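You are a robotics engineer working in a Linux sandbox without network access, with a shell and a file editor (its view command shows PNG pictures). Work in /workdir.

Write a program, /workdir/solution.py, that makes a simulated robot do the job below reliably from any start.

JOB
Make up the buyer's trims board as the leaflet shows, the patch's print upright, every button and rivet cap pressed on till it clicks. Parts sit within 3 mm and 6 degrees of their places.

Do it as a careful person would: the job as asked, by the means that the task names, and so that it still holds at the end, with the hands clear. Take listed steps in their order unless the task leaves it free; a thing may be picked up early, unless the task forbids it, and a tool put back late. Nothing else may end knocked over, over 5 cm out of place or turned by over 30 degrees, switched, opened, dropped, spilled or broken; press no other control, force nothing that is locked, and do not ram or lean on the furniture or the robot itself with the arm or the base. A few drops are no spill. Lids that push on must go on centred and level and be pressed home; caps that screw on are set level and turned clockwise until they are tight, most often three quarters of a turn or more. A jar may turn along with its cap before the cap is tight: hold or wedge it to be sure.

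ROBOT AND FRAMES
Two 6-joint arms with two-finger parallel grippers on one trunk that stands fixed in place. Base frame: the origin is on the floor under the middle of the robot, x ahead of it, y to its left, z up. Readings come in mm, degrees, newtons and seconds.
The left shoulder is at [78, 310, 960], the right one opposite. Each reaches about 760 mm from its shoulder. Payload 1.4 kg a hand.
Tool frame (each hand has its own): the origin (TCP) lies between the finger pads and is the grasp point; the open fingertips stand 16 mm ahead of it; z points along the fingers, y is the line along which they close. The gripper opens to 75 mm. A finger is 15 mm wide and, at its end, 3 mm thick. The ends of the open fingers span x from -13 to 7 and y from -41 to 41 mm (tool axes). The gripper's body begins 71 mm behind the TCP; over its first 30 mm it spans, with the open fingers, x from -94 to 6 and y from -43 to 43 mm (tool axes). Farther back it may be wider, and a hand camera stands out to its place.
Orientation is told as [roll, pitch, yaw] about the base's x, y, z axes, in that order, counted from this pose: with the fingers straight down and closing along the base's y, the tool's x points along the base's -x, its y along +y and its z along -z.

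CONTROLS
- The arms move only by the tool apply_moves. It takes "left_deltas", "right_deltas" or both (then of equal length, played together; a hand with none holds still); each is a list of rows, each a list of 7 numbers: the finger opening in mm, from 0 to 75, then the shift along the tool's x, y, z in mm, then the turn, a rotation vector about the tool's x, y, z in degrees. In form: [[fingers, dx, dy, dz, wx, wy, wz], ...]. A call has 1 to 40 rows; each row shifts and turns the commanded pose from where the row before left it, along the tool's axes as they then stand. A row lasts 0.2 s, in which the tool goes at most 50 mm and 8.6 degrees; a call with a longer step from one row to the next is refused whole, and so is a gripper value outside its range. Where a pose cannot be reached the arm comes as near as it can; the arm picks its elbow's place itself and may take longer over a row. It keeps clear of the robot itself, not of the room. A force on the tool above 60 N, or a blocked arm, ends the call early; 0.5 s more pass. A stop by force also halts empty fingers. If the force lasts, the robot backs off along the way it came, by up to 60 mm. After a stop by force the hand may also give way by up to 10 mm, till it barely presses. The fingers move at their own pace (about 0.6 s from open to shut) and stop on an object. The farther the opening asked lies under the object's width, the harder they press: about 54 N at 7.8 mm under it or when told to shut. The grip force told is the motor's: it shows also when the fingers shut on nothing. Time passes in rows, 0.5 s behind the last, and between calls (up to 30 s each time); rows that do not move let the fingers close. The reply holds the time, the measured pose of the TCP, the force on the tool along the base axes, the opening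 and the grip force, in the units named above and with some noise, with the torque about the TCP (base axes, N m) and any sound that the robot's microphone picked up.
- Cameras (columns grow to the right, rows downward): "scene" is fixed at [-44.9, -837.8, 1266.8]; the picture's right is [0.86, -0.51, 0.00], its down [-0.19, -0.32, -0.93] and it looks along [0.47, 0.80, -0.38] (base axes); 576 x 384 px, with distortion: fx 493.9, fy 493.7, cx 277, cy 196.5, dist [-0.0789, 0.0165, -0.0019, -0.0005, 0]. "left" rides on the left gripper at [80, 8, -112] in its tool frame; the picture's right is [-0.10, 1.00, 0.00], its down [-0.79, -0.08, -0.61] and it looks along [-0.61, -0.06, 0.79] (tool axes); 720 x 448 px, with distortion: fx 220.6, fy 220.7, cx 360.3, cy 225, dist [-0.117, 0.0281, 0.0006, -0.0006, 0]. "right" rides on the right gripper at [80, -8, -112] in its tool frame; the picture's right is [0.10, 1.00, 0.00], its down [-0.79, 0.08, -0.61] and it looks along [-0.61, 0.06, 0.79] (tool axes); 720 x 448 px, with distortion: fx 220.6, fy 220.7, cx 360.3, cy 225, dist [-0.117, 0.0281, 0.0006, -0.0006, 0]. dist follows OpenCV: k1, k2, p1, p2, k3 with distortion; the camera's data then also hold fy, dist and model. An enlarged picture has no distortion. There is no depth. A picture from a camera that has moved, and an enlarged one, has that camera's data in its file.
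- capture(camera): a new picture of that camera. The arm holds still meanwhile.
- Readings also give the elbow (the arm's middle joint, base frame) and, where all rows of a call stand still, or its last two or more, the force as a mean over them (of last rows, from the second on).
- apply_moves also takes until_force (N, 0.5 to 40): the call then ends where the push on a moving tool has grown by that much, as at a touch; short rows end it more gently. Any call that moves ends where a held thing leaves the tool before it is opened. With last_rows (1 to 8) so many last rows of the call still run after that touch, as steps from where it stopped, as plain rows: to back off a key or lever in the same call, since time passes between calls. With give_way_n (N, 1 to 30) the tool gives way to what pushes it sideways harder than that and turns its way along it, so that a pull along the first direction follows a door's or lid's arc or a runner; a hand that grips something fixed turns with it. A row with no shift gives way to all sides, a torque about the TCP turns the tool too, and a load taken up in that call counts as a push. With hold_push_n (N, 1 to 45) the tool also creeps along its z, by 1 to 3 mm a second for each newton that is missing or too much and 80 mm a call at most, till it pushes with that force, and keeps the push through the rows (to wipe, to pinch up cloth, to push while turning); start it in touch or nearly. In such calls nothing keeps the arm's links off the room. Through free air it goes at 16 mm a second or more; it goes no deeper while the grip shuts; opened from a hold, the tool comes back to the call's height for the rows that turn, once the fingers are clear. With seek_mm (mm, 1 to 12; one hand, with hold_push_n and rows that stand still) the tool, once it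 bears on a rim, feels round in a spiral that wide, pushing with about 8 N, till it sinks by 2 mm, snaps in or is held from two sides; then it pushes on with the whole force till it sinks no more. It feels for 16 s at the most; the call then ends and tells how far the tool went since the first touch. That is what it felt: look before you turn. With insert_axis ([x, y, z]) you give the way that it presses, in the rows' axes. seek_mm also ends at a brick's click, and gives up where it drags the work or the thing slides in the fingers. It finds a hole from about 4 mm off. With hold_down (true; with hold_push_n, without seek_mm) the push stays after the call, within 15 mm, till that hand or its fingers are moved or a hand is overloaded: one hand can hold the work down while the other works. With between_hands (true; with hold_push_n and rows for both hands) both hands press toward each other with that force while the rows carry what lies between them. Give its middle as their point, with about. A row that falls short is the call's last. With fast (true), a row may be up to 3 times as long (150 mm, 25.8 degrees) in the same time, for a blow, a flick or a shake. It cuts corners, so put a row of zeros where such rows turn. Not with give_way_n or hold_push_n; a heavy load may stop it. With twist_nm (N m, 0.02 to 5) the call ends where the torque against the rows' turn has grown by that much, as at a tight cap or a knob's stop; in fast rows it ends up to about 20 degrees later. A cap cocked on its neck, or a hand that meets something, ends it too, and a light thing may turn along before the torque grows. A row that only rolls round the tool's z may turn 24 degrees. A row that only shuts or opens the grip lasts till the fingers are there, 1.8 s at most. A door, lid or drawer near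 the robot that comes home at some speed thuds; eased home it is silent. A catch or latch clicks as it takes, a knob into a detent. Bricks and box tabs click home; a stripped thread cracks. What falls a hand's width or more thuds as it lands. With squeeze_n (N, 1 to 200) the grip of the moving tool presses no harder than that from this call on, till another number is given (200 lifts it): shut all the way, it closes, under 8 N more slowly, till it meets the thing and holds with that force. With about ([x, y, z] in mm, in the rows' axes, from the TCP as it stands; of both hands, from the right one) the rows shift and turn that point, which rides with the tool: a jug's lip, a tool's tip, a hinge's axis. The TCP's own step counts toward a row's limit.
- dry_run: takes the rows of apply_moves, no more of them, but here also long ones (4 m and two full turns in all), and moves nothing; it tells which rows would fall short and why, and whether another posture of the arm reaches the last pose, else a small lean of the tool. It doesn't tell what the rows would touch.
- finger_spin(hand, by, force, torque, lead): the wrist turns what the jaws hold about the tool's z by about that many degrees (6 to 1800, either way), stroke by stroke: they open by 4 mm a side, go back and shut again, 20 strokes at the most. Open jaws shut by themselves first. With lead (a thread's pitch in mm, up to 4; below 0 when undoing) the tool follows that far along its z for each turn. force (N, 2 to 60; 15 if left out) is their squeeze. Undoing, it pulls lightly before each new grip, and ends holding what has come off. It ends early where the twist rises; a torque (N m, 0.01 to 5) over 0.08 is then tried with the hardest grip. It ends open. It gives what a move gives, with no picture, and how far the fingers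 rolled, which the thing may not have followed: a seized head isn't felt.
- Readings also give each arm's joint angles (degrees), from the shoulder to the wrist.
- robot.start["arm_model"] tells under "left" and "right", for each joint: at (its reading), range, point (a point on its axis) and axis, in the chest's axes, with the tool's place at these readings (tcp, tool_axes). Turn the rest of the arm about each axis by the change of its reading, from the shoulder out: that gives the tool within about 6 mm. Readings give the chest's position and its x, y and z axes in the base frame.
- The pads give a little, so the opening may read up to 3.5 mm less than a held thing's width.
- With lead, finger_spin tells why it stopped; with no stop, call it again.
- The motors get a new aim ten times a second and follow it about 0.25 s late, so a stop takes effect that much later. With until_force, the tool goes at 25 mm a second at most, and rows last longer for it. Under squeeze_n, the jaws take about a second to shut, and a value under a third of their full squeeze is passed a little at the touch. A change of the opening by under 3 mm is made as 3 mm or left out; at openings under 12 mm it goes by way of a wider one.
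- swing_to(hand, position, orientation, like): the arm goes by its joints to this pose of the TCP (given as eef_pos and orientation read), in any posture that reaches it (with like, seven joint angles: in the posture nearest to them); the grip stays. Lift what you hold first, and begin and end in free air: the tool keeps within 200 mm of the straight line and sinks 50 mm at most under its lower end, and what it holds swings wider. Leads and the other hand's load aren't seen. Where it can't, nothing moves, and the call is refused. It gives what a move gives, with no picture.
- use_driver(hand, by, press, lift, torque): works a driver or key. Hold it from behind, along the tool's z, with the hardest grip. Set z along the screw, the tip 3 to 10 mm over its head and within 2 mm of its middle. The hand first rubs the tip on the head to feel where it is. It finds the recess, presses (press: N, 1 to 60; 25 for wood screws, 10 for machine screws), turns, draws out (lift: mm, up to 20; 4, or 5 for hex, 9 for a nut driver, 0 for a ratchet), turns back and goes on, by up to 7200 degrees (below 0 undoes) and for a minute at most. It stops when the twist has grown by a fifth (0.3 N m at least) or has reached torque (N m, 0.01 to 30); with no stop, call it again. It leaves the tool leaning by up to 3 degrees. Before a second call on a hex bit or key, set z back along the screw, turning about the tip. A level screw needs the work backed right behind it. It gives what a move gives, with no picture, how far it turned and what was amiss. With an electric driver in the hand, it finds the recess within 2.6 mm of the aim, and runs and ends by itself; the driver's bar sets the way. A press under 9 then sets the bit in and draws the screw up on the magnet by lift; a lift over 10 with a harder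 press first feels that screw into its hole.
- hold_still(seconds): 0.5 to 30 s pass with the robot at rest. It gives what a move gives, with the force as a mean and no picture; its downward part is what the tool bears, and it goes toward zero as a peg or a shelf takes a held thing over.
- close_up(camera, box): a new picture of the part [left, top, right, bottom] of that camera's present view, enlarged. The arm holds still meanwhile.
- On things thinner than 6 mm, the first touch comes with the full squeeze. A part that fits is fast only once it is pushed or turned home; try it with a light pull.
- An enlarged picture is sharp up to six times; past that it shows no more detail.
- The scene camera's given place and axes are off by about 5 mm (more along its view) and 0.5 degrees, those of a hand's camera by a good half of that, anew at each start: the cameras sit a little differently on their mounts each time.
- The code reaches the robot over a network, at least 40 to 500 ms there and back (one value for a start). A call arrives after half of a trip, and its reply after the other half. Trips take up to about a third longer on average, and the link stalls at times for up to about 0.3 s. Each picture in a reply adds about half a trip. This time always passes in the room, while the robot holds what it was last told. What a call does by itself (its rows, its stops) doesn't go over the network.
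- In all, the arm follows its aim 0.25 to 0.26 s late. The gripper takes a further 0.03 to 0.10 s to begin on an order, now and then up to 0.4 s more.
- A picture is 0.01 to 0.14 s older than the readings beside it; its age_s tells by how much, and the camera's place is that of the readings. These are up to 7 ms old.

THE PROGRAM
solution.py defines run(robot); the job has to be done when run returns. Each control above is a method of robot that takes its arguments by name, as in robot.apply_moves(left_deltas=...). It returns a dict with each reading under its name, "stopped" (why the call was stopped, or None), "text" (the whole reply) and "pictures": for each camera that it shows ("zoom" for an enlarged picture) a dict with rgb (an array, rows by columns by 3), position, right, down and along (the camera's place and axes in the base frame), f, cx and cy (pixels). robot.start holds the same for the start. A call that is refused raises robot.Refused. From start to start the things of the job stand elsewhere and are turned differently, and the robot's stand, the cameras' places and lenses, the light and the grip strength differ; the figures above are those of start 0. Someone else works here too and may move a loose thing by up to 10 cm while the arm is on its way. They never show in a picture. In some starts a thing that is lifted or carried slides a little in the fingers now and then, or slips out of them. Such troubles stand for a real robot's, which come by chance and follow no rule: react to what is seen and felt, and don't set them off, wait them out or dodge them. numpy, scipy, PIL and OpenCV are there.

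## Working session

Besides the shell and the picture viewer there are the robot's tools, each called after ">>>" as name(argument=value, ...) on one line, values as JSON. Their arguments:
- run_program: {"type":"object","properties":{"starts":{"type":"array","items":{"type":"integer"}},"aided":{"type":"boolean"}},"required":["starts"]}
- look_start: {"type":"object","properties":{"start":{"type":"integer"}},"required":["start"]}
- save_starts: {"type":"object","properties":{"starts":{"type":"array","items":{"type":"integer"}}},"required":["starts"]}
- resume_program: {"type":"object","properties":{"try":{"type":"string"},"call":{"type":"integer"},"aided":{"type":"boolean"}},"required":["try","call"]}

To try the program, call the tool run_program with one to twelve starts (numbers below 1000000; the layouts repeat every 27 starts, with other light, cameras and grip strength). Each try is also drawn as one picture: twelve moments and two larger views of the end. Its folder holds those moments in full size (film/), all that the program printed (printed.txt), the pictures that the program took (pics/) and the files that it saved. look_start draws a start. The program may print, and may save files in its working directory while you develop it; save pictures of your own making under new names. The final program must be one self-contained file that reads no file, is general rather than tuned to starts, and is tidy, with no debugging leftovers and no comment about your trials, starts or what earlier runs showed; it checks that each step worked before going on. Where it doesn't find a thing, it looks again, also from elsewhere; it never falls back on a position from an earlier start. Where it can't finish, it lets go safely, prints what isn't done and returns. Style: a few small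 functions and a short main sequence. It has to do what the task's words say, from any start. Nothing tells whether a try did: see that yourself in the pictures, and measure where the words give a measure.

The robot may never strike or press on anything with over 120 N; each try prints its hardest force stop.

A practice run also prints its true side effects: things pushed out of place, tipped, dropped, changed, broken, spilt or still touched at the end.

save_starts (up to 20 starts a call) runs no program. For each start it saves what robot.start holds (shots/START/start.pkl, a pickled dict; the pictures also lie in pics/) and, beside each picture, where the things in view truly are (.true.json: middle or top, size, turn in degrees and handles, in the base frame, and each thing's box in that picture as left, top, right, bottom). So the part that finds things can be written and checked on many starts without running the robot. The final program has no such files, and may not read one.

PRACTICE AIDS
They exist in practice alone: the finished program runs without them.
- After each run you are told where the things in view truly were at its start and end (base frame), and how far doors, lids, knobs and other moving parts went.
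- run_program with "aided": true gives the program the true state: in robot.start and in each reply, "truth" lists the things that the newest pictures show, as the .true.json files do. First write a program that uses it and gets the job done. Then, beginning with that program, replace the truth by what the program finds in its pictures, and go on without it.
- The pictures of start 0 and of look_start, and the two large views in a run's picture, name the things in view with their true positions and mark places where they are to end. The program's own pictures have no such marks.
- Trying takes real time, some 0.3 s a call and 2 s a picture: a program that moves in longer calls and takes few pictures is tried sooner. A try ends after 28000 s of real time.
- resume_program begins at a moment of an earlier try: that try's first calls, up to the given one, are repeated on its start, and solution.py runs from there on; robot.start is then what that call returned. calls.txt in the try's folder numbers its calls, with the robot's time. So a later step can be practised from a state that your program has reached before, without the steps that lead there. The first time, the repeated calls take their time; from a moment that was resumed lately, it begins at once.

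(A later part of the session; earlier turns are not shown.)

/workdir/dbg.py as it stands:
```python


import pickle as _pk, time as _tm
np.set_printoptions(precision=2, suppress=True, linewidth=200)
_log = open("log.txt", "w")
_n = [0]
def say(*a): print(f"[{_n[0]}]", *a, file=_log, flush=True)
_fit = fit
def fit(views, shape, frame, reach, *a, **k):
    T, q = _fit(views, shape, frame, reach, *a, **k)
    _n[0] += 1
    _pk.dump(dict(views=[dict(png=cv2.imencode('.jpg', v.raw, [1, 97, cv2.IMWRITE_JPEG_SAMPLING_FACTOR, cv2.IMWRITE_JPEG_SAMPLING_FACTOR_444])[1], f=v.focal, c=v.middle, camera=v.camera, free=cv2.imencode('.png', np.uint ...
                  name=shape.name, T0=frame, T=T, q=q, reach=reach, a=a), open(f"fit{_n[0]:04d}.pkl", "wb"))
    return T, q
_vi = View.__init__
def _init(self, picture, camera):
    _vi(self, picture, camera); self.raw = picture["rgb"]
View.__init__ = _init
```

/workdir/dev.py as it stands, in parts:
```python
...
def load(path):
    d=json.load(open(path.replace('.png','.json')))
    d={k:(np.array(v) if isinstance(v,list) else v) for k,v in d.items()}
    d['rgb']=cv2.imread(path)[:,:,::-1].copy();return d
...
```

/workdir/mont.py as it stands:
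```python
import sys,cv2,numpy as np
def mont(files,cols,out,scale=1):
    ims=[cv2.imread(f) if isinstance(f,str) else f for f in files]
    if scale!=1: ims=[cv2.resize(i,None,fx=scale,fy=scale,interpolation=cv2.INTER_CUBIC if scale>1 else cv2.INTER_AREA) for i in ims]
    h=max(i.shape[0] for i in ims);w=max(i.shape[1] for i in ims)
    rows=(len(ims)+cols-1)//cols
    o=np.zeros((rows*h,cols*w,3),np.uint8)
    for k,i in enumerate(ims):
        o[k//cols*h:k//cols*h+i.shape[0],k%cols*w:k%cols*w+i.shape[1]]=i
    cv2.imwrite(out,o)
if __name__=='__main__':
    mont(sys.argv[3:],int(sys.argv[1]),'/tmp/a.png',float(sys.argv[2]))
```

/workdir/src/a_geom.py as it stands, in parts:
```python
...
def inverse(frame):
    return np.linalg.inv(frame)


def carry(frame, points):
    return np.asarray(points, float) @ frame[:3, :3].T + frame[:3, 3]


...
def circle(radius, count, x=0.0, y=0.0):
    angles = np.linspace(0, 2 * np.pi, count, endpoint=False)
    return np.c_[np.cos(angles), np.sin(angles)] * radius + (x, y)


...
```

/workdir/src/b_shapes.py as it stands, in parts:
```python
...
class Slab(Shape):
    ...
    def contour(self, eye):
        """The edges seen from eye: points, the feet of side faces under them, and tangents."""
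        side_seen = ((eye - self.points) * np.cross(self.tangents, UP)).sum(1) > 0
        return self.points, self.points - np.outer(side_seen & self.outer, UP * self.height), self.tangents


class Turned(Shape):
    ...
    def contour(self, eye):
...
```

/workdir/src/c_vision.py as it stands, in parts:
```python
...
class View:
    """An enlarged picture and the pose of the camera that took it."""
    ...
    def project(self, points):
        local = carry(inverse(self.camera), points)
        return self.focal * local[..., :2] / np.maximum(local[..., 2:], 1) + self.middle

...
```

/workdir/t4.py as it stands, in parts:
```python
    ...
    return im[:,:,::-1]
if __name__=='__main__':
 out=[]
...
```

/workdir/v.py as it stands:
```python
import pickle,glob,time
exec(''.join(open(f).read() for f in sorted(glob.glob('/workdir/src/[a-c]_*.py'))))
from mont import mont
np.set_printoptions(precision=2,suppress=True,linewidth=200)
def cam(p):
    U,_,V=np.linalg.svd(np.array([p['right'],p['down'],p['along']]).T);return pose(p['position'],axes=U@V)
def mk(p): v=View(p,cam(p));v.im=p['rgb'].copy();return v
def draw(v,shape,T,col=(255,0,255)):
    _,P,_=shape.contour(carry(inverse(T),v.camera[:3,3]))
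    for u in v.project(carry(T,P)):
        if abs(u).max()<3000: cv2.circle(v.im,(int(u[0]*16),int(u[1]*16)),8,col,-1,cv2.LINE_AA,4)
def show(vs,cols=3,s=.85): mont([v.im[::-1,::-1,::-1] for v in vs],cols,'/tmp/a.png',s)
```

```bash
cd /workdir && cat $(ls -d runs/*|tail -1)/log.txt
```

```text
[1] trims board 0.92 [352.46 -31.02 737.52] (450, 720, 3)
[2] rivet board 0.89 [ 368.49 -303.02  723.15] (450, 720, 3)
[3] rivet board 0.9 [ 375.77 -300.54  723.53] (450, 720, 3)
[4] rivet cap 0.88 [ 361.17 -319.86  742.64] (450, 720, 3)
[4] on tray [25.08 -5.25 18.74]
[6] rivet cap 0.96 [ 361.44 -318.11  741.96] (450, 720, 3)
[6] on tray [24.9  -4.69 17.51]
[6] err [2.25 4.44 4.51] [-0.28  0.34 -0.11]
[8] rivet cap 0.97 [ 361.15 -318.01  741.85] (450, 720, 3)
[8] on tray [24.77 -4.55 17.41]
[8] err [ 1.36 -1.15 -0.54] [-0.03 -0.03  0.42]
[10] rivet cap 0.97 [ 361.64 -317.86  741.66] (450, 720, 3)
[10] on tray [24.69 -4.44 17.22]
[10] err [-0.23 -0.46  0.25] [-0.08  0.18 -0.34]
[12] down 0.9583333333333334 [24.73 -4.27 16.84] [ 2.44  0.11 16.43]
[12] w 10.6
[14] shut 0.48 [ 10.13  27.87 -19.59] [-28.05   3.55  55.14]
[15] lifted 0.6346153846153846 [-28.7    3.41  56.07] 10.6
[16] trims board 0.9 [358.43 -25.04 742.  ] (450, 720, 3)
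[18] hover 0.88 0.67 H [-31.31   3.65  59.68] cap-pin [ 8.56 -1.19 17.19] B [357.78 -27.25 738.44] f [-0.1 -0.2  1.1] read [ 381.   -107.15  808.32]
[20] hover 0.88 0.65 H [-31.49   3.63  59.86] cap-pin [ 0.51  0.71 12.45] B [357.74 -28.   738.78] f [ 0.4 -0.4  1.5] read [ 374.   -106.54  804.71]
[22] hover 0.89 0.73 H [-30.71   3.77  58.86] cap-pin [-0.99 -0.86 13.6 ] B [357.77 -27.83 738.75] f [ 0.5 -0.6  2.3] read [ 373.45 -107.81  804.91]
[24] hover 0.89 0.6 H [-34.77   3.77  64.7 ] cap-pin [3.83 2.76 7.61] B [357.63 -27.86 738.71] f [ 0.4 -0.3  2.1] read [ 373.85 -106.75  803.94]
[26] down 0.89 0.58 H [-33.34   3.64  62.71] cap-pin [-0.93  0.33  8.8 ] B [357.73 -28.25 738.85] f [ 0.4 -0.4  1.1] read [ 370.68 -108.33  803.68]
[28] press 2 0.89 0.65 H [-34.74   3.49  64.68] cap-pin [-2.43  0.49  0.04] B [357.9  -28.26 739.15] f [1.2 0.6 1.4] read [ 368.6  -108.83  797.5 ]
[28] []
[30] press 4 0.89 0.59 H [-36.43   3.41  67.11] cap-pin [-3.51  0.02 -6.35] B [357.61 -28.64 739.  ] f [ 0.2 -0.3  1.2] read [ 365.89 -110.52  793.43]
[30] []
[32] press 8 0.85 0.59 H [-35.31   3.45  65.53] cap-pin [-10.41  -3.78 -14.72] B [357.66 -29.07 738.88] f [ 0.1 -0.9  2. ] read [ 361.34 -113.42  784.49]
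[32] []
[34] press 12 0.88 0.5 H [-34.58   3.32  64.27] cap-pin [-16.56  -7.28 -22.08] B [357.78 -29.37 739.31] f [0.3 0.4 1.8] read [ 357.04 -116.08  777.2 ]
[34] []
[36] press 16 0.9 0.64 H [-36.38   3.37  67.09] cap-pin [-20.68  -9.2  -33.16] B [358.24 -29.92 739.41] f [-0.1  0.3  1.2] read [ 352.76 -119.09  769.74]
[36] []
[38] press 22 0.9 0.57 H [-36.14   3.41  66.69] cap-pin [-28.07 -13.25 -42.47] B [358.75 -31.04 739.3 ] f [ 0.2 -0.7  2. ] read [ 347.32 -123.41  760.93]
[38] []
[40] press 28 0.88 0.61 H [-34.54   3.38  64.27] cap-pin [-30.09 -15.29 -42.33] B [357.91 -30.85 739.15] f [ 0.5 -0.2  7.3] read [ 346.19 -123.94  758.78]
[40] []
[42] press 35 0.89 0.64 H [-36.21   3.32  66.68] cap-pin [-28.5  -14.37 -44.69] B [357.62 -31.23 738.7 ] f [ 1.8  0.9 14.8] read [ 345.94 -124.33  758.26]
[42] []
[42] time_s: 86.0
left_eef_pos: [304.4, 331.5, 1000.1]
left_orientation: [0.6, -10.5, 0.2]
left_contact_force: [2.2, 0.1, 0.5]
left_mean force: [2.5, -0.09, 1.56]
left_ft_torque: [0.05, -0.03, 0.02]
left_grip_width: 75.0
left_grip_force: 0.1
left_joint angles: [-6.6, -5.6, 0.0, 104.4, 70.7, 89.4, -6.3]
left_elbow: [54.1, 299.1, 1222.9]
right_eef_pos: [345.7, -124.2, 758.8]
right_orientation: [0.7, -1.0, 32.0]
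right_contact_force: [1.8, 0.9, 14.8]
right_mean force: [1.93, 1.37, 15.37]
right_ft_torque: [-0.08, -0.02, 0.03]
right_grip_width: 10.8
right_grip_force: 31.3
right_joint angles: [31.3, 38.8, 0.0, 106.1, 34.1, 89.3, -0.7]
right_elbow: [218.2, -203.9, 1166.0]
right joints allow a turn about the tool's z of: [120.0, -120.0]
chest position: [-0.1, -0.2, 959.9]
chest axes: [[1.0, 0.0, 0.0002], [0.0, 1.0, -0.0001], [-0.0002, 0.0001, 1.0]]
[44] open 0.88 0.08 H [-33.58   2.66  66.25] cap-pin [ -9.16  -3.39 -10.13] B [358.24 -29.05 739.53] f [-0.1  1.1 -1.2] read [ 363.74 -111.79  790.39]
[46] end 0.05555555555555555 [-35.42 -57.25   4.94]
```

```bash
cd /workdir && cat >> v.py <<'E'
import os,sys
SH={s.name:s for s in list(globals().values()) if isinstance(s,Shape)}
def rundir(r=None):
    ds=sorted(glob.glob('/workdir/runs/*'+(str(r) if r else '')+('*' if r and '_' not in str(r) and len(str(r))==3 else '')));return ds[-1]
def loadfit(n,r=None):
    d=pickle.load(open(f'{rundir(r)}/fit{n:04d}.pkl','rb'));vs=[]
    for x in d['views']:
        im=cv2.imdecode(x['png'],1);v=View(dict(rgb=im,f=x['f'],cx=x['c'][0],cy=x['c'][1]),x['camera']);v.free=np.float32(cv2.imdecode(x['free'],0));v.im=im;vs.append(v)
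    d['views']=vs;d['shape']=SH[d['name']];return d
def crop(v,s,T,size=300,label='',fill=.6,mask=True):
    Q,P,_=s.contour(carry(inverse(T),v.camera[:3,3]));u=v.project(carry(T,np.vstack([P,Q])));uc=u.clip(0,v.im.shape[1::-1]);c=(uc.min(0)+uc.max(0))/2;sc=size*(fill if s.round else .92)/max(np.ptp(uc,axis=0).max(),20)
    M=np.array([[-sc,0,size/2+sc*c[0]],[0,-sc,size/2+sc*c[1]]]);im=cv2.warpAffine(v.im,M,(size,size),flags=cv2.INTER_CUBIC)
    if mask:
        m=cv2.warpAffine(v.free,M,(size,size))>.5;im[cv2.dilate(np.uint8(m),np.ones((2,2)))>m]=(255,255,0)
    for p in u@M[:,:2].T+M[:,2]:
        if abs(p).max()<2000: cv2.circle(im,(int(p[0]*16),int(p[1]*16)),10,(0,255,255),-1,cv2.LINE_AA,4)
    cv2.putText(im,label,(3,14),0,.5,(255,0,255),1)
    return im[:,:,::-1]
if __name__=='__main__':
    r=sys.argv[1] if sys.argv[1]!='.' else None;size=int(sys.argv[2]);out=[]
    for n in sys.argv[3:]:
        d=loadfit(int(n),r);out.append(crop(d['views'][-1],d['shape'],d['T'],size,f"{n} q{d['q']:.2f}"))
    mont(out,min(len(out),1800//size),'/tmp/a.png')
E
python3 v.py . 400 12 14 15 20
```

```text
(no output)
```

View /tmp/a.png

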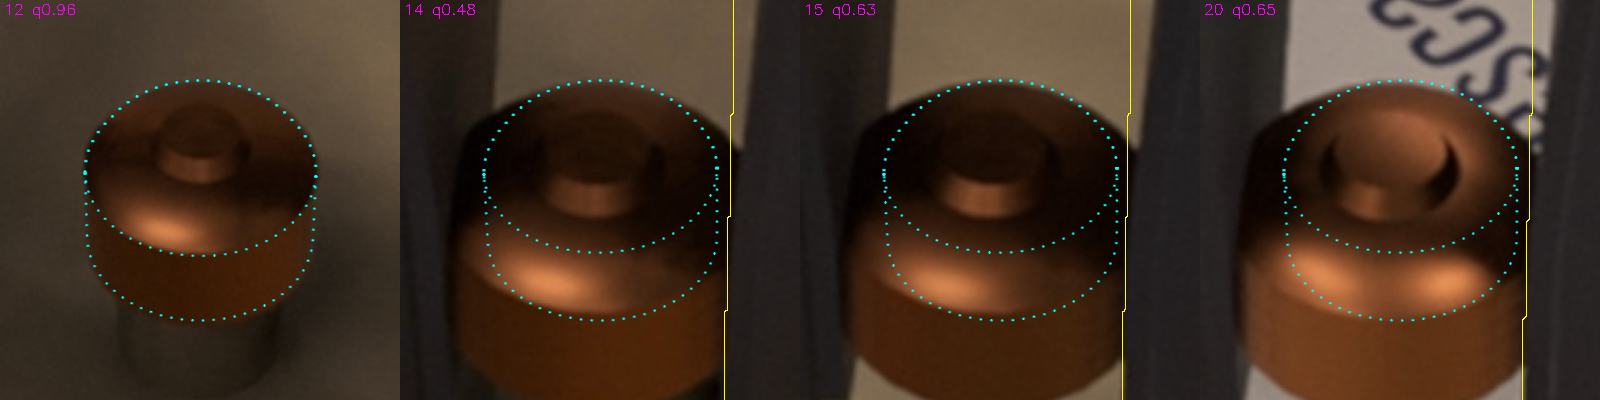

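```bash
cd /workdir && ls && wc src/*.py dbg.py main1.py v.py
```

```text
dbg.py
dev.py
kin.py
lib0.py
main0.py
main1.py
mont.py
pics
r2.py
reach.py
runs
shots
solution.py
src
start0
t1.py
t2.py
t3.py
t4.py
t5.py
t6.py
tab.py
trk.py
v.py
   80   246  2018 src/a_geom.py
   95   683  5182 src/b_shapes.py
  164  1145  9297 src/c_vision.py
  181  1112  9443 src/d_arm.py
   18    87   832 dbg.py
   53   597  3825 main1.py
   35   110  2280 v.py
  626  3980 32877 total
```

```bash
cd /workdir && cat src/a_geom.py src/b_shapes.py
```

```text
"""Makes up the trims board: samples over the pins, then buttons, spools and rivet caps.

The arms read their poses only roughly, so every fine move is measured in the hand's own
camera: outlines of known shape are fitted to the picture, both of what the hand holds and
of where it is to go. Poses are 4 x 4 matrices; lengths are in mm and angles in degrees.
"""
import cv2
import numpy as np
from scipy.spatial.transform import Rotation

UP = np.array([0.0, 0.0, 1.0])


class Trouble(Exception):
    """A step did not work."""


# ---------------------------------------------------------------- geometry

def turn(vector):
    return Rotation.from_rotvec(np.radians(vector)).as_matrix()


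def turn_of(matrix):
    return np.degrees(Rotation.from_matrix(matrix[:3, :3]).as_rotvec())


def pose(place=(0, 0, 0), yaw=0.0, axes=None):
    result = np.eye(4)
    result[:3, :3] = turn(UP * yaw) if axes is None else axes
    result[:3, 3] = place
    return result


def inverse(frame):
    return np.linalg.inv(frame)


def carry(frame, points):
    return np.asarray(points, float) @ frame[:3, :3].T + frame[:3, 3]


def shifted(frame, by):
    return pose(by) @ frame


def yaw_of(frame):
    return np.degrees(np.arctan2(-frame[0, 1], frame[1, 1]))


def slope_of(frame):
    return np.degrees(np.arccos(np.clip(frame[2, 2], -1, 1)))


def levelled(frame):
    return pose(frame[:3, 3], yaw_of(frame))


def length(vector):
    return np.linalg.norm(vector, axis=-1)


def unit(vector):
    return vector / np.maximum(length(vector), 1e-9)[..., None]


def rectangle(width, height, x=0.0, y=0.0):
    return np.array([(-1, -1), (1, -1), (1, 1), (-1, 1)]) * (width / 2, height / 2) + (x, y)


def circle(radius, count, x=0.0, y=0.0):
    angles = np.linspace(0, 2 * np.pi, count, endpoint=False)
    return np.c_[np.cos(angles), np.sin(angles)] * radius + (x, y)


def at_height(points, z):
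    points = np.asarray(points, float)
    return np.concatenate([points, np.full(points.shape[:-1] + (1,), float(z))], -1)


# ---------------------------------------------------------------- what the things look like

def tone(rgb):
    """Brightness and two hue coordinates, which shade and shadow change little."""
    rgb = np.asarray(rgb, np.float32) + 10
    total = rgb.sum(-1)
    red, green, blue = np.moveaxis(rgb, -1, 0)
    return np.stack([np.log(total), (red - green) / total, (green - blue) / total], -1)


def likeness(tones, reference, spread):
    return 1 / (1 + (((tones - reference) / spread) ** 2).sum(-1) ** 2)


class Shape:
    """An outline of one main colour; the origin lies in its bottom face."""

    def __init__(self, name, outline, height, colour, spread):
        self.name, self.outline, self.height = name, np.asarray(outline, float), height
        self.tone, self.spread = tone(colour), np.array(spread, np.float32)
        self.radius = length(self.outline).max()
        self.width = np.ptp(self.outline, axis=0).min()


class Slab(Shape):
    """A flat thing. Insets are outlines of other colours on its top; marks tell its ends apart."""
    round = False

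    def __init__(self, name, outline, height, colour, spread, insets=(), marks=()):
        super().__init__(name, outline, height, colour, spread)
        self.marks, self.level = np.array(marks, float), height
        self.cloud = np.vstack([at_height(outline, 0), at_height(outline, height)])
        edges = []
        for polygon in [self.outline] + [inset[::-1] for inset in insets]:
            outer = polygon is self.outline
            for a, b in zip(polygon, np.roll(polygon, -1, 0)):
                count = max(1, int(length(b - a) / (2.5 if outer else 1.5)))
                edges += [(*(a + (b - a) * k / (count + 1)), *unit(b - a), outer) for k in range(1, count + 1)]
        edges = np.array(edges)
        self.points = at_height(edges[:, :2], height)
        self.tangents = at_height(edges[:, 2:4], 0)
        self.outer = edges[:, 4] > 0

    def contour(self, eye):
        """The edges seen from eye: points, the feet of side faces under them, and tangents."""
        side_seen = ((eye - self.points) * np.cross(self.tangents, UP)).sum(1) > 0
        return self.points, self.points - np.outer(side_seen & self.outer, UP * self.height), self.tangents


class Turned(Shape):
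    """A round thing, given by (radius, height) pairs of its profile, of which the first two are its side."""
    round = True

    def __init__(self, name, profile, colour, spread):
        radius, height = np.max(profile, axis=0)
        super().__init__(name, circle(radius, 24), height, colour, spread)
        self.cloud = np.vstack([at_height(circle(r, 90), z) for r, z in profile])
        self.level = profile[1][1]

    def contour(self, eye):
        sight = unit(UP * self.level - eye)
        across = unit(np.cross(sight, [0.01, 0.02, 1]))
        rays = self.cloud - eye
        flat = rays @ np.c_[across, np.cross(across, sight)] / (rays @ sight)[:, None]
        hull = cv2.convexHull(np.float32(flat), returnPoints=False).ravel()
        hull = np.r_[hull, hull[0]]
        way = np.r_[0, np.cumsum(length(np.diff(flat[hull], axis=0)))]
        stops = np.linspace(0, way[-1], 72, endpoint=False)
        feet = np.stack([np.interp(stops, way, column) for column in self.cloud[hull].T], 1)
        return np.maximum(feet, (-99, -99, self.level)), feet, unit(np.roll(feet, -1, 0) - np.roll(feet, 1, 0))


def sample(name, outline, colour, spread, holes, marks=()):
    return Slab(name, outline, 4, colour, spread, [circle(3.72, 12, x, y) for x, y in holes], marks)


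SWATCHES = [(-64, 60), (-64, 24), (-64, -12), (-64, -48), (70, -6), (70, -54)]
BOARD = Slab("trims board", rectangle(242, 176), 0, (175, 167, 142), (0.45, 0.035, 0.05),
             [rectangle(11.23, 17.23, x, y) for x, y in SWATCHES], SWATCHES)
REST = Slab("sample rest", rectangle(225, 190), 9, (130, 105, 75), (1.0, 0.045, 0.07))
TRAY = Slab("rivet board", rectangle(200, 180), 9, (130, 105, 75), (1.0, 0.045, 0.07))
FLY = sample("fly", rectangle(40, 150), (60, 76, 104), (0.8, 0.06, 0.08), [(0, 54), (0, 18), (0, -18), (0, -54)])
ZIP = sample("zip", rectangle(28, 150), (28, 30, 42), (0.6, 0.06, 0.09), [(0, 67), (0, -67)],
             [(x, y) for x in (-4.5, 4.5) for y in (46, 50, 54)])
PATCH = sample("patch", rectangle(75, 50), (145, 98, 58), (0.9, 0.05, 0.06), [(-28.5, 0), (28.5, 0)],
               [(side * x, y) for side in (-1, 1) for x in range(11, 18) for y in (2.5, 3.5, 4.5)])
POCKET = sample("pocket", [(0, -42), (28, -27), (28, 27), (-28, 27), (-28, -27)], (98, 120, 150),
                (0.7, 0.05, 0.07), [(-19, 18), (19, 18)])
BUTTON_PROFILE = [(9.5, 6), (9.5, 9.8), (8.7, 10.6)]
GOLD = Turned("gold button", BUTTON_PROFILE, (170, 140, 35), (0.9, 0.08, 0.12))
SILVER = Turned("silver button", BUTTON_PROFILE, (155, 160, 160), (0.9, 0.04, 0.05))
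BLACK = Turned("black button", BUTTON_PROFILE, (45, 47, 50), (0.9, 0.05, 0.06))
RED = Turned("red button", BUTTON_PROFILE, (165, 45, 40), (0.9, 0.2, 0.08))
CAP = Turned("rivet cap", [(6, 0), (6, 5), (5.3, 6.2), (4, 7), (2.3, 8)], (165, 90, 45), (1.1, 0.12, 0.08))
SPOOL = Turned("spool", [(13.5, 33.5), (13.5, 36)], (215, 220, 215), (0.6, 0.035, 0.04))
```

```bash
cd /workdir && cat src/c_vision.py
```

```text
# ---------------------------------------------------------------- seeing

class View:
    """An enlarged picture and the pose of the camera that took it."""

    def __init__(self, picture, camera):
        self.rgb = cv2.GaussianBlur(np.float32(picture["rgb"]), (0, 0), 0.7)
        self.focal, self.middle = picture["f"], np.array([picture["cx"], picture["cy"]])
        self.camera = camera
        self.free = np.ones(self.rgb.shape[:2], np.float32)

    def project(self, points):
        local = carry(inverse(self.camera), points)
        return self.focal * local[..., :2] / np.maximum(local[..., 2:], 1) + self.middle

    def colours(self, pixels):
        return cv2.remap(self.rgb, np.float32(pixels), None, cv2.INTER_LINEAR, borderMode=cv2.BORDER_REPLICATE)

    def shows(self, pixels):
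        return cv2.remap(self.free, np.float32(pixels), None, cv2.INTER_NEAREST) > 0

    def hide(self, points):
        """Leaves out what lies behind the hull of these points."""
        cv2.fillConvexPoly(self.free, cv2.convexHull(np.int32(self.project(points).clip(-9000, 9000))), 0)


def edge_field(tones, shown, blur):
    """Strength and direction of the edges in a top view, as two channels of doubled angle."""
    scaled = cv2.GaussianBlur(tones / np.float32([0.25, 0.04, 0.05]), (0, 0), 0.6)
    dy, dx = np.gradient(scaled, axis=(0, 1))
    xx, yy, xy = (dx * dx).sum(-1), (dy * dy).sum(-1), (dx * dy).sum(-1)
    weight = cv2.erode(np.float32(shown), np.ones((3, 3))) / (xx + yy + 0.12)
    return [cv2.GaussianBlur(part * weight, (0, 0), blur) * blur for part in (xx - yy, 2 * xy)]


def search(view, shape, guess, reach, twist, count=1):
    """Level poses near the guess where edges and colour suit the shape, the best first."""
    cell = np.clip(shape.width / 16, 0.8, 4)
    band = min(shape.width / 4, 14) / cell
    eye = view.camera[:3, 3] - guess[:3, 3]
    slant = np.outer(shape.level - shape.cloud[:, 2], eye[:2] / max(eye[2] - shape.level, 40))
    half = int((shape.radius + length(slant).max()) / cell + band + 2)
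    steps = np.arange(-int(reach / cell) - half, int(reach / cell) + half + 1) * cell
    grid = np.stack(np.meshgrid(steps, steps), -1)
    pixels = view.project(at_height(grid, shape.level) + guess[:3, 3])
    tones, shown = tone(view.colours(pixels)), view.shows(pixels)
    like = np.float32(np.where(shown, likeness(tones, shape.tone, shape.spread * 1.6), 0.5))
    field = edge_field(tones, shown, band / 3)
    stride = np.degrees(band * cell / shape.radius) * 0.7
    turns = 0 if shape.round else int(twist / stride)
    best, best_yaw = np.zeros(like.shape), np.zeros(like.shape)
    for yaw in yaw_of(guess) + np.arange(-turns, turns + 1) * stride:
        inside = np.zeros((2 * half + 1,) * 2, np.uint8)
        corners = ((shape.cloud @ turn(UP * yaw).T)[:, :2] + slant) / cell + half
        cv2.fillConvexPoly(inside, cv2.convexHull(np.int32(corners * 16)), 1, shift=4)
        inner, outer = ((side > 0) & (cv2.distanceTransform(side, cv2.DIST_L2, 3) <= band)
                        for side in (inside, 1 - inside))
        within, around = (cv2.filter2D(like, -1, np.float32(side / side.sum())) for side in (inner, outer))
        dy, dx = np.gradient(cv2.GaussianBlur(np.float32(inside), (0, 0), 0.8))
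        edges = sum(cv2.filter2D(part, -1, kernel / (dx * dx + dy * dy).sum())
                    for part, kernel in zip(field, (dx * dx - dy * dy, 2 * dx * dy)))
        score = within * (edges + within - around)
        best_yaw[score > best] = yaw
        best = np.maximum(best, score)
    best[length(grid) > reach] = 0
    found = []
    search.score = []
    while len(found) < count and best.max() > 0.1:
        peak = np.unravel_index(best.argmax(), best.shape)
        found.append(pose(guess[:3, 3] + at_height(grid[peak], 0), best_yaw[peak]))
        search.score.append(round(best.max(), 2))
        best[length(grid - grid[peak]) < shape.width * 0.8] = 0
    return found


def find_edges(view, shape, frame, reach):
    """For each contour point in sight: the point, the edge nearest to it, its normal, and if one is there."""
    points, feet, tangents = shape.contour(carry(inverse(frame), view.camera[:3, 3]))
    pixels = view.project(carry(frame, points))
    along = unit(view.project(carry(frame, points + 0.1 * tangents)) - pixels)
    normals = np.c_[-along[:, 1], along[:, 0]]
    side = ((view.project(carry(frame, feet)) - pixels) * normals).sum(1)
    scale = view.focal / length(frame[:3, 3] - view.camera[:3, 3])
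    span = max(reach * scale, 2.0)
    step = max(0.5, span / 16)
    band = int(max(0.6 * span, 1.1 * scale, 2.0) / step)
    half = int(span / step) + band
    offsets = np.arange(-half, half + 1) * step
    upper = pixels[:, None] + offsets[:, None] * normals[:, None]
    lower = upper + (side[:, None] * normals)[:, None]
    shown = view.shows(upper) & view.shows(lower)
    seen = shown[:, abs(offsets) <= max(2.0, step)].all(1)
    upper, lower = view.colours(upper), view.colours(lower)
    own = np.median(tone(upper[seen, :band]), axis=(0, 1)) if seen.any() else shape.tone
    before = np.float32([[1] * band + [0] * (band + 1)]) / band
    within = cv2.filter2D(likeness(tone(upper), own, shape.spread), -1, before)
    beyond = cv2.filter2D(likeness(tone(lower), own, shape.spread), -1, before[:, ::-1])
    sharp = sum(np.log1p((length(np.gradient(line, axis=1)) / min(step, 1.5) / (2 + 0.04 * line.mean(-1))) ** 2)
                for line in (upper, lower))
    score = (within - beyond) / 2 + np.tanh(sharp / 4) * (within - beyond / 2)
    rows = np.arange(len(points))
    rough = (score * np.exp(-0.5 * (offsets / span) ** 2) * (abs(offsets) <= span)).argmax(1)
    peak = (sharp * (abs(offsets - offsets[rough, None]) <= 1.5)).argmax(1).clip(2, len(offsets) - 3)
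    around = peak[:, None] + np.arange(-2, 3)
    weights = sharp[rows[:, None], around]
    weights = weights - 0.9 * weights.min(1, keepdims=True) + 1e-6
    offset = (offsets[around] * weights).sum(1) / weights.sum(1)
    there = (score[rows, rough] > 0.2) & shown[rows, peak]
    return points[seen], (pixels + offset[:, None] * normals)[seen], normals[seen], there[seen]


def fit(views, shape, frame, reach, slack=(30, 30, 30, 5, 5, 20)):
    """Fits the contour to the views. Slack tells how far, in mm and degrees, the pose may be off.

    Returns the pose and the share of the contour in sight that lies on an edge.
    """
    first = frame
    for span in np.geomspace(max(reach, 1.0), 0.7, 3 + int(2 * np.log2(max(reach, 1.0)))):
        edges = [find_edges(view, shape, frame, span) for view in views]
        for tolerance in span * np.array([1, 0.6, 0.35, 0.25]):
            slopes, misses, weights = [], [], []
            for view, (points, pixels, normals, there) in zip(views, edges):
                points = carry(frame, points)
                expected = view.project(points)
                slope = np.stack([((view.project(points + 0.01 * axis) - expected) * normals).sum(1) * 100
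                                  for axis in np.eye(3)], 1)
                miss = ((pixels - expected) * normals).sum(1)
                slopes.append(np.c_[slope, np.cross(points - frame[:3, 3], slope)])
                misses.append(miss)
                weights.append(there / (1 + (miss / np.maximum(tolerance * length(slope), 0.7)) ** 2) ** 2)
            slope, miss, weight = np.vstack(slopes), np.concatenate(misses), np.concatenate(weights)
            firmness = max(len(weight), 30) / 30 / np.r_[slack[:3], np.radians(slack[3:])] ** 2
            moved = np.r_[frame[:3, 3] - first[:3, 3], np.radians(turn_of(frame @ inverse(first)))]
            change = np.linalg.solve(slope.T @ (slope * weight[:, None]) + np.diag(firmness),
                                     slope.T @ (weight * miss) - firmness * moved)
            frame = pose(frame[:3, 3] + change[:3], axes=turn(np.degrees(change[3:])) @ frame[:3, :3])
    return frame, (weight > 0.15).sum() / max(len(weight), 30)


def right_way_round(view, shape, frame):
    """The pose, or the pose turned by half, whichever puts the shape's marks on other colours."""
    if shape.round or not len(shape.marks):
        return frame
    plain = np.median(view.colours(view.project(carry(frame, shape.points * (0.8, 0.8, 1)))[None]), axis=1)
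    pixels = view.project(carry(frame, at_height([shape.marks, -shape.marks], shape.height)))
    shown = view.shows(pixels)
    unlike = (length(view.colours(pixels) - plain) * shown).sum(1) / np.maximum(shown.sum(1), 1)
    right_way_round.d = unlike
    return frame if unlike[0] >= unlike[1] else frame @ pose(yaw=180)


def fingertip(view, tip, inside):
    """The direction in which the camera sees the end of the finger that covers the point inside."""
    (u, v), ahead = np.int32(view.project(inside)), view.project(tip + (1, 0, 0)) - view.project(tip)
    dark = length(view.rgb - np.median(view.rgb[v - 5:v + 6, u - 5:u + 6], axis=(0, 1))) < 30
    labels = cv2.connectedComponents(cv2.morphologyEx(np.uint8(dark), cv2.MORPH_OPEN, np.ones((7, 7))))[1]
    pixels = np.argwhere(labels == labels[v, u])[:, ::-1]
    reach = pixels @ unit(ahead)
    end = pixels[reach > reach.max() - 8].mean(0)
    return view.camera[:3, :3] @ unit(np.r_[end - view.middle, view.focal])
```

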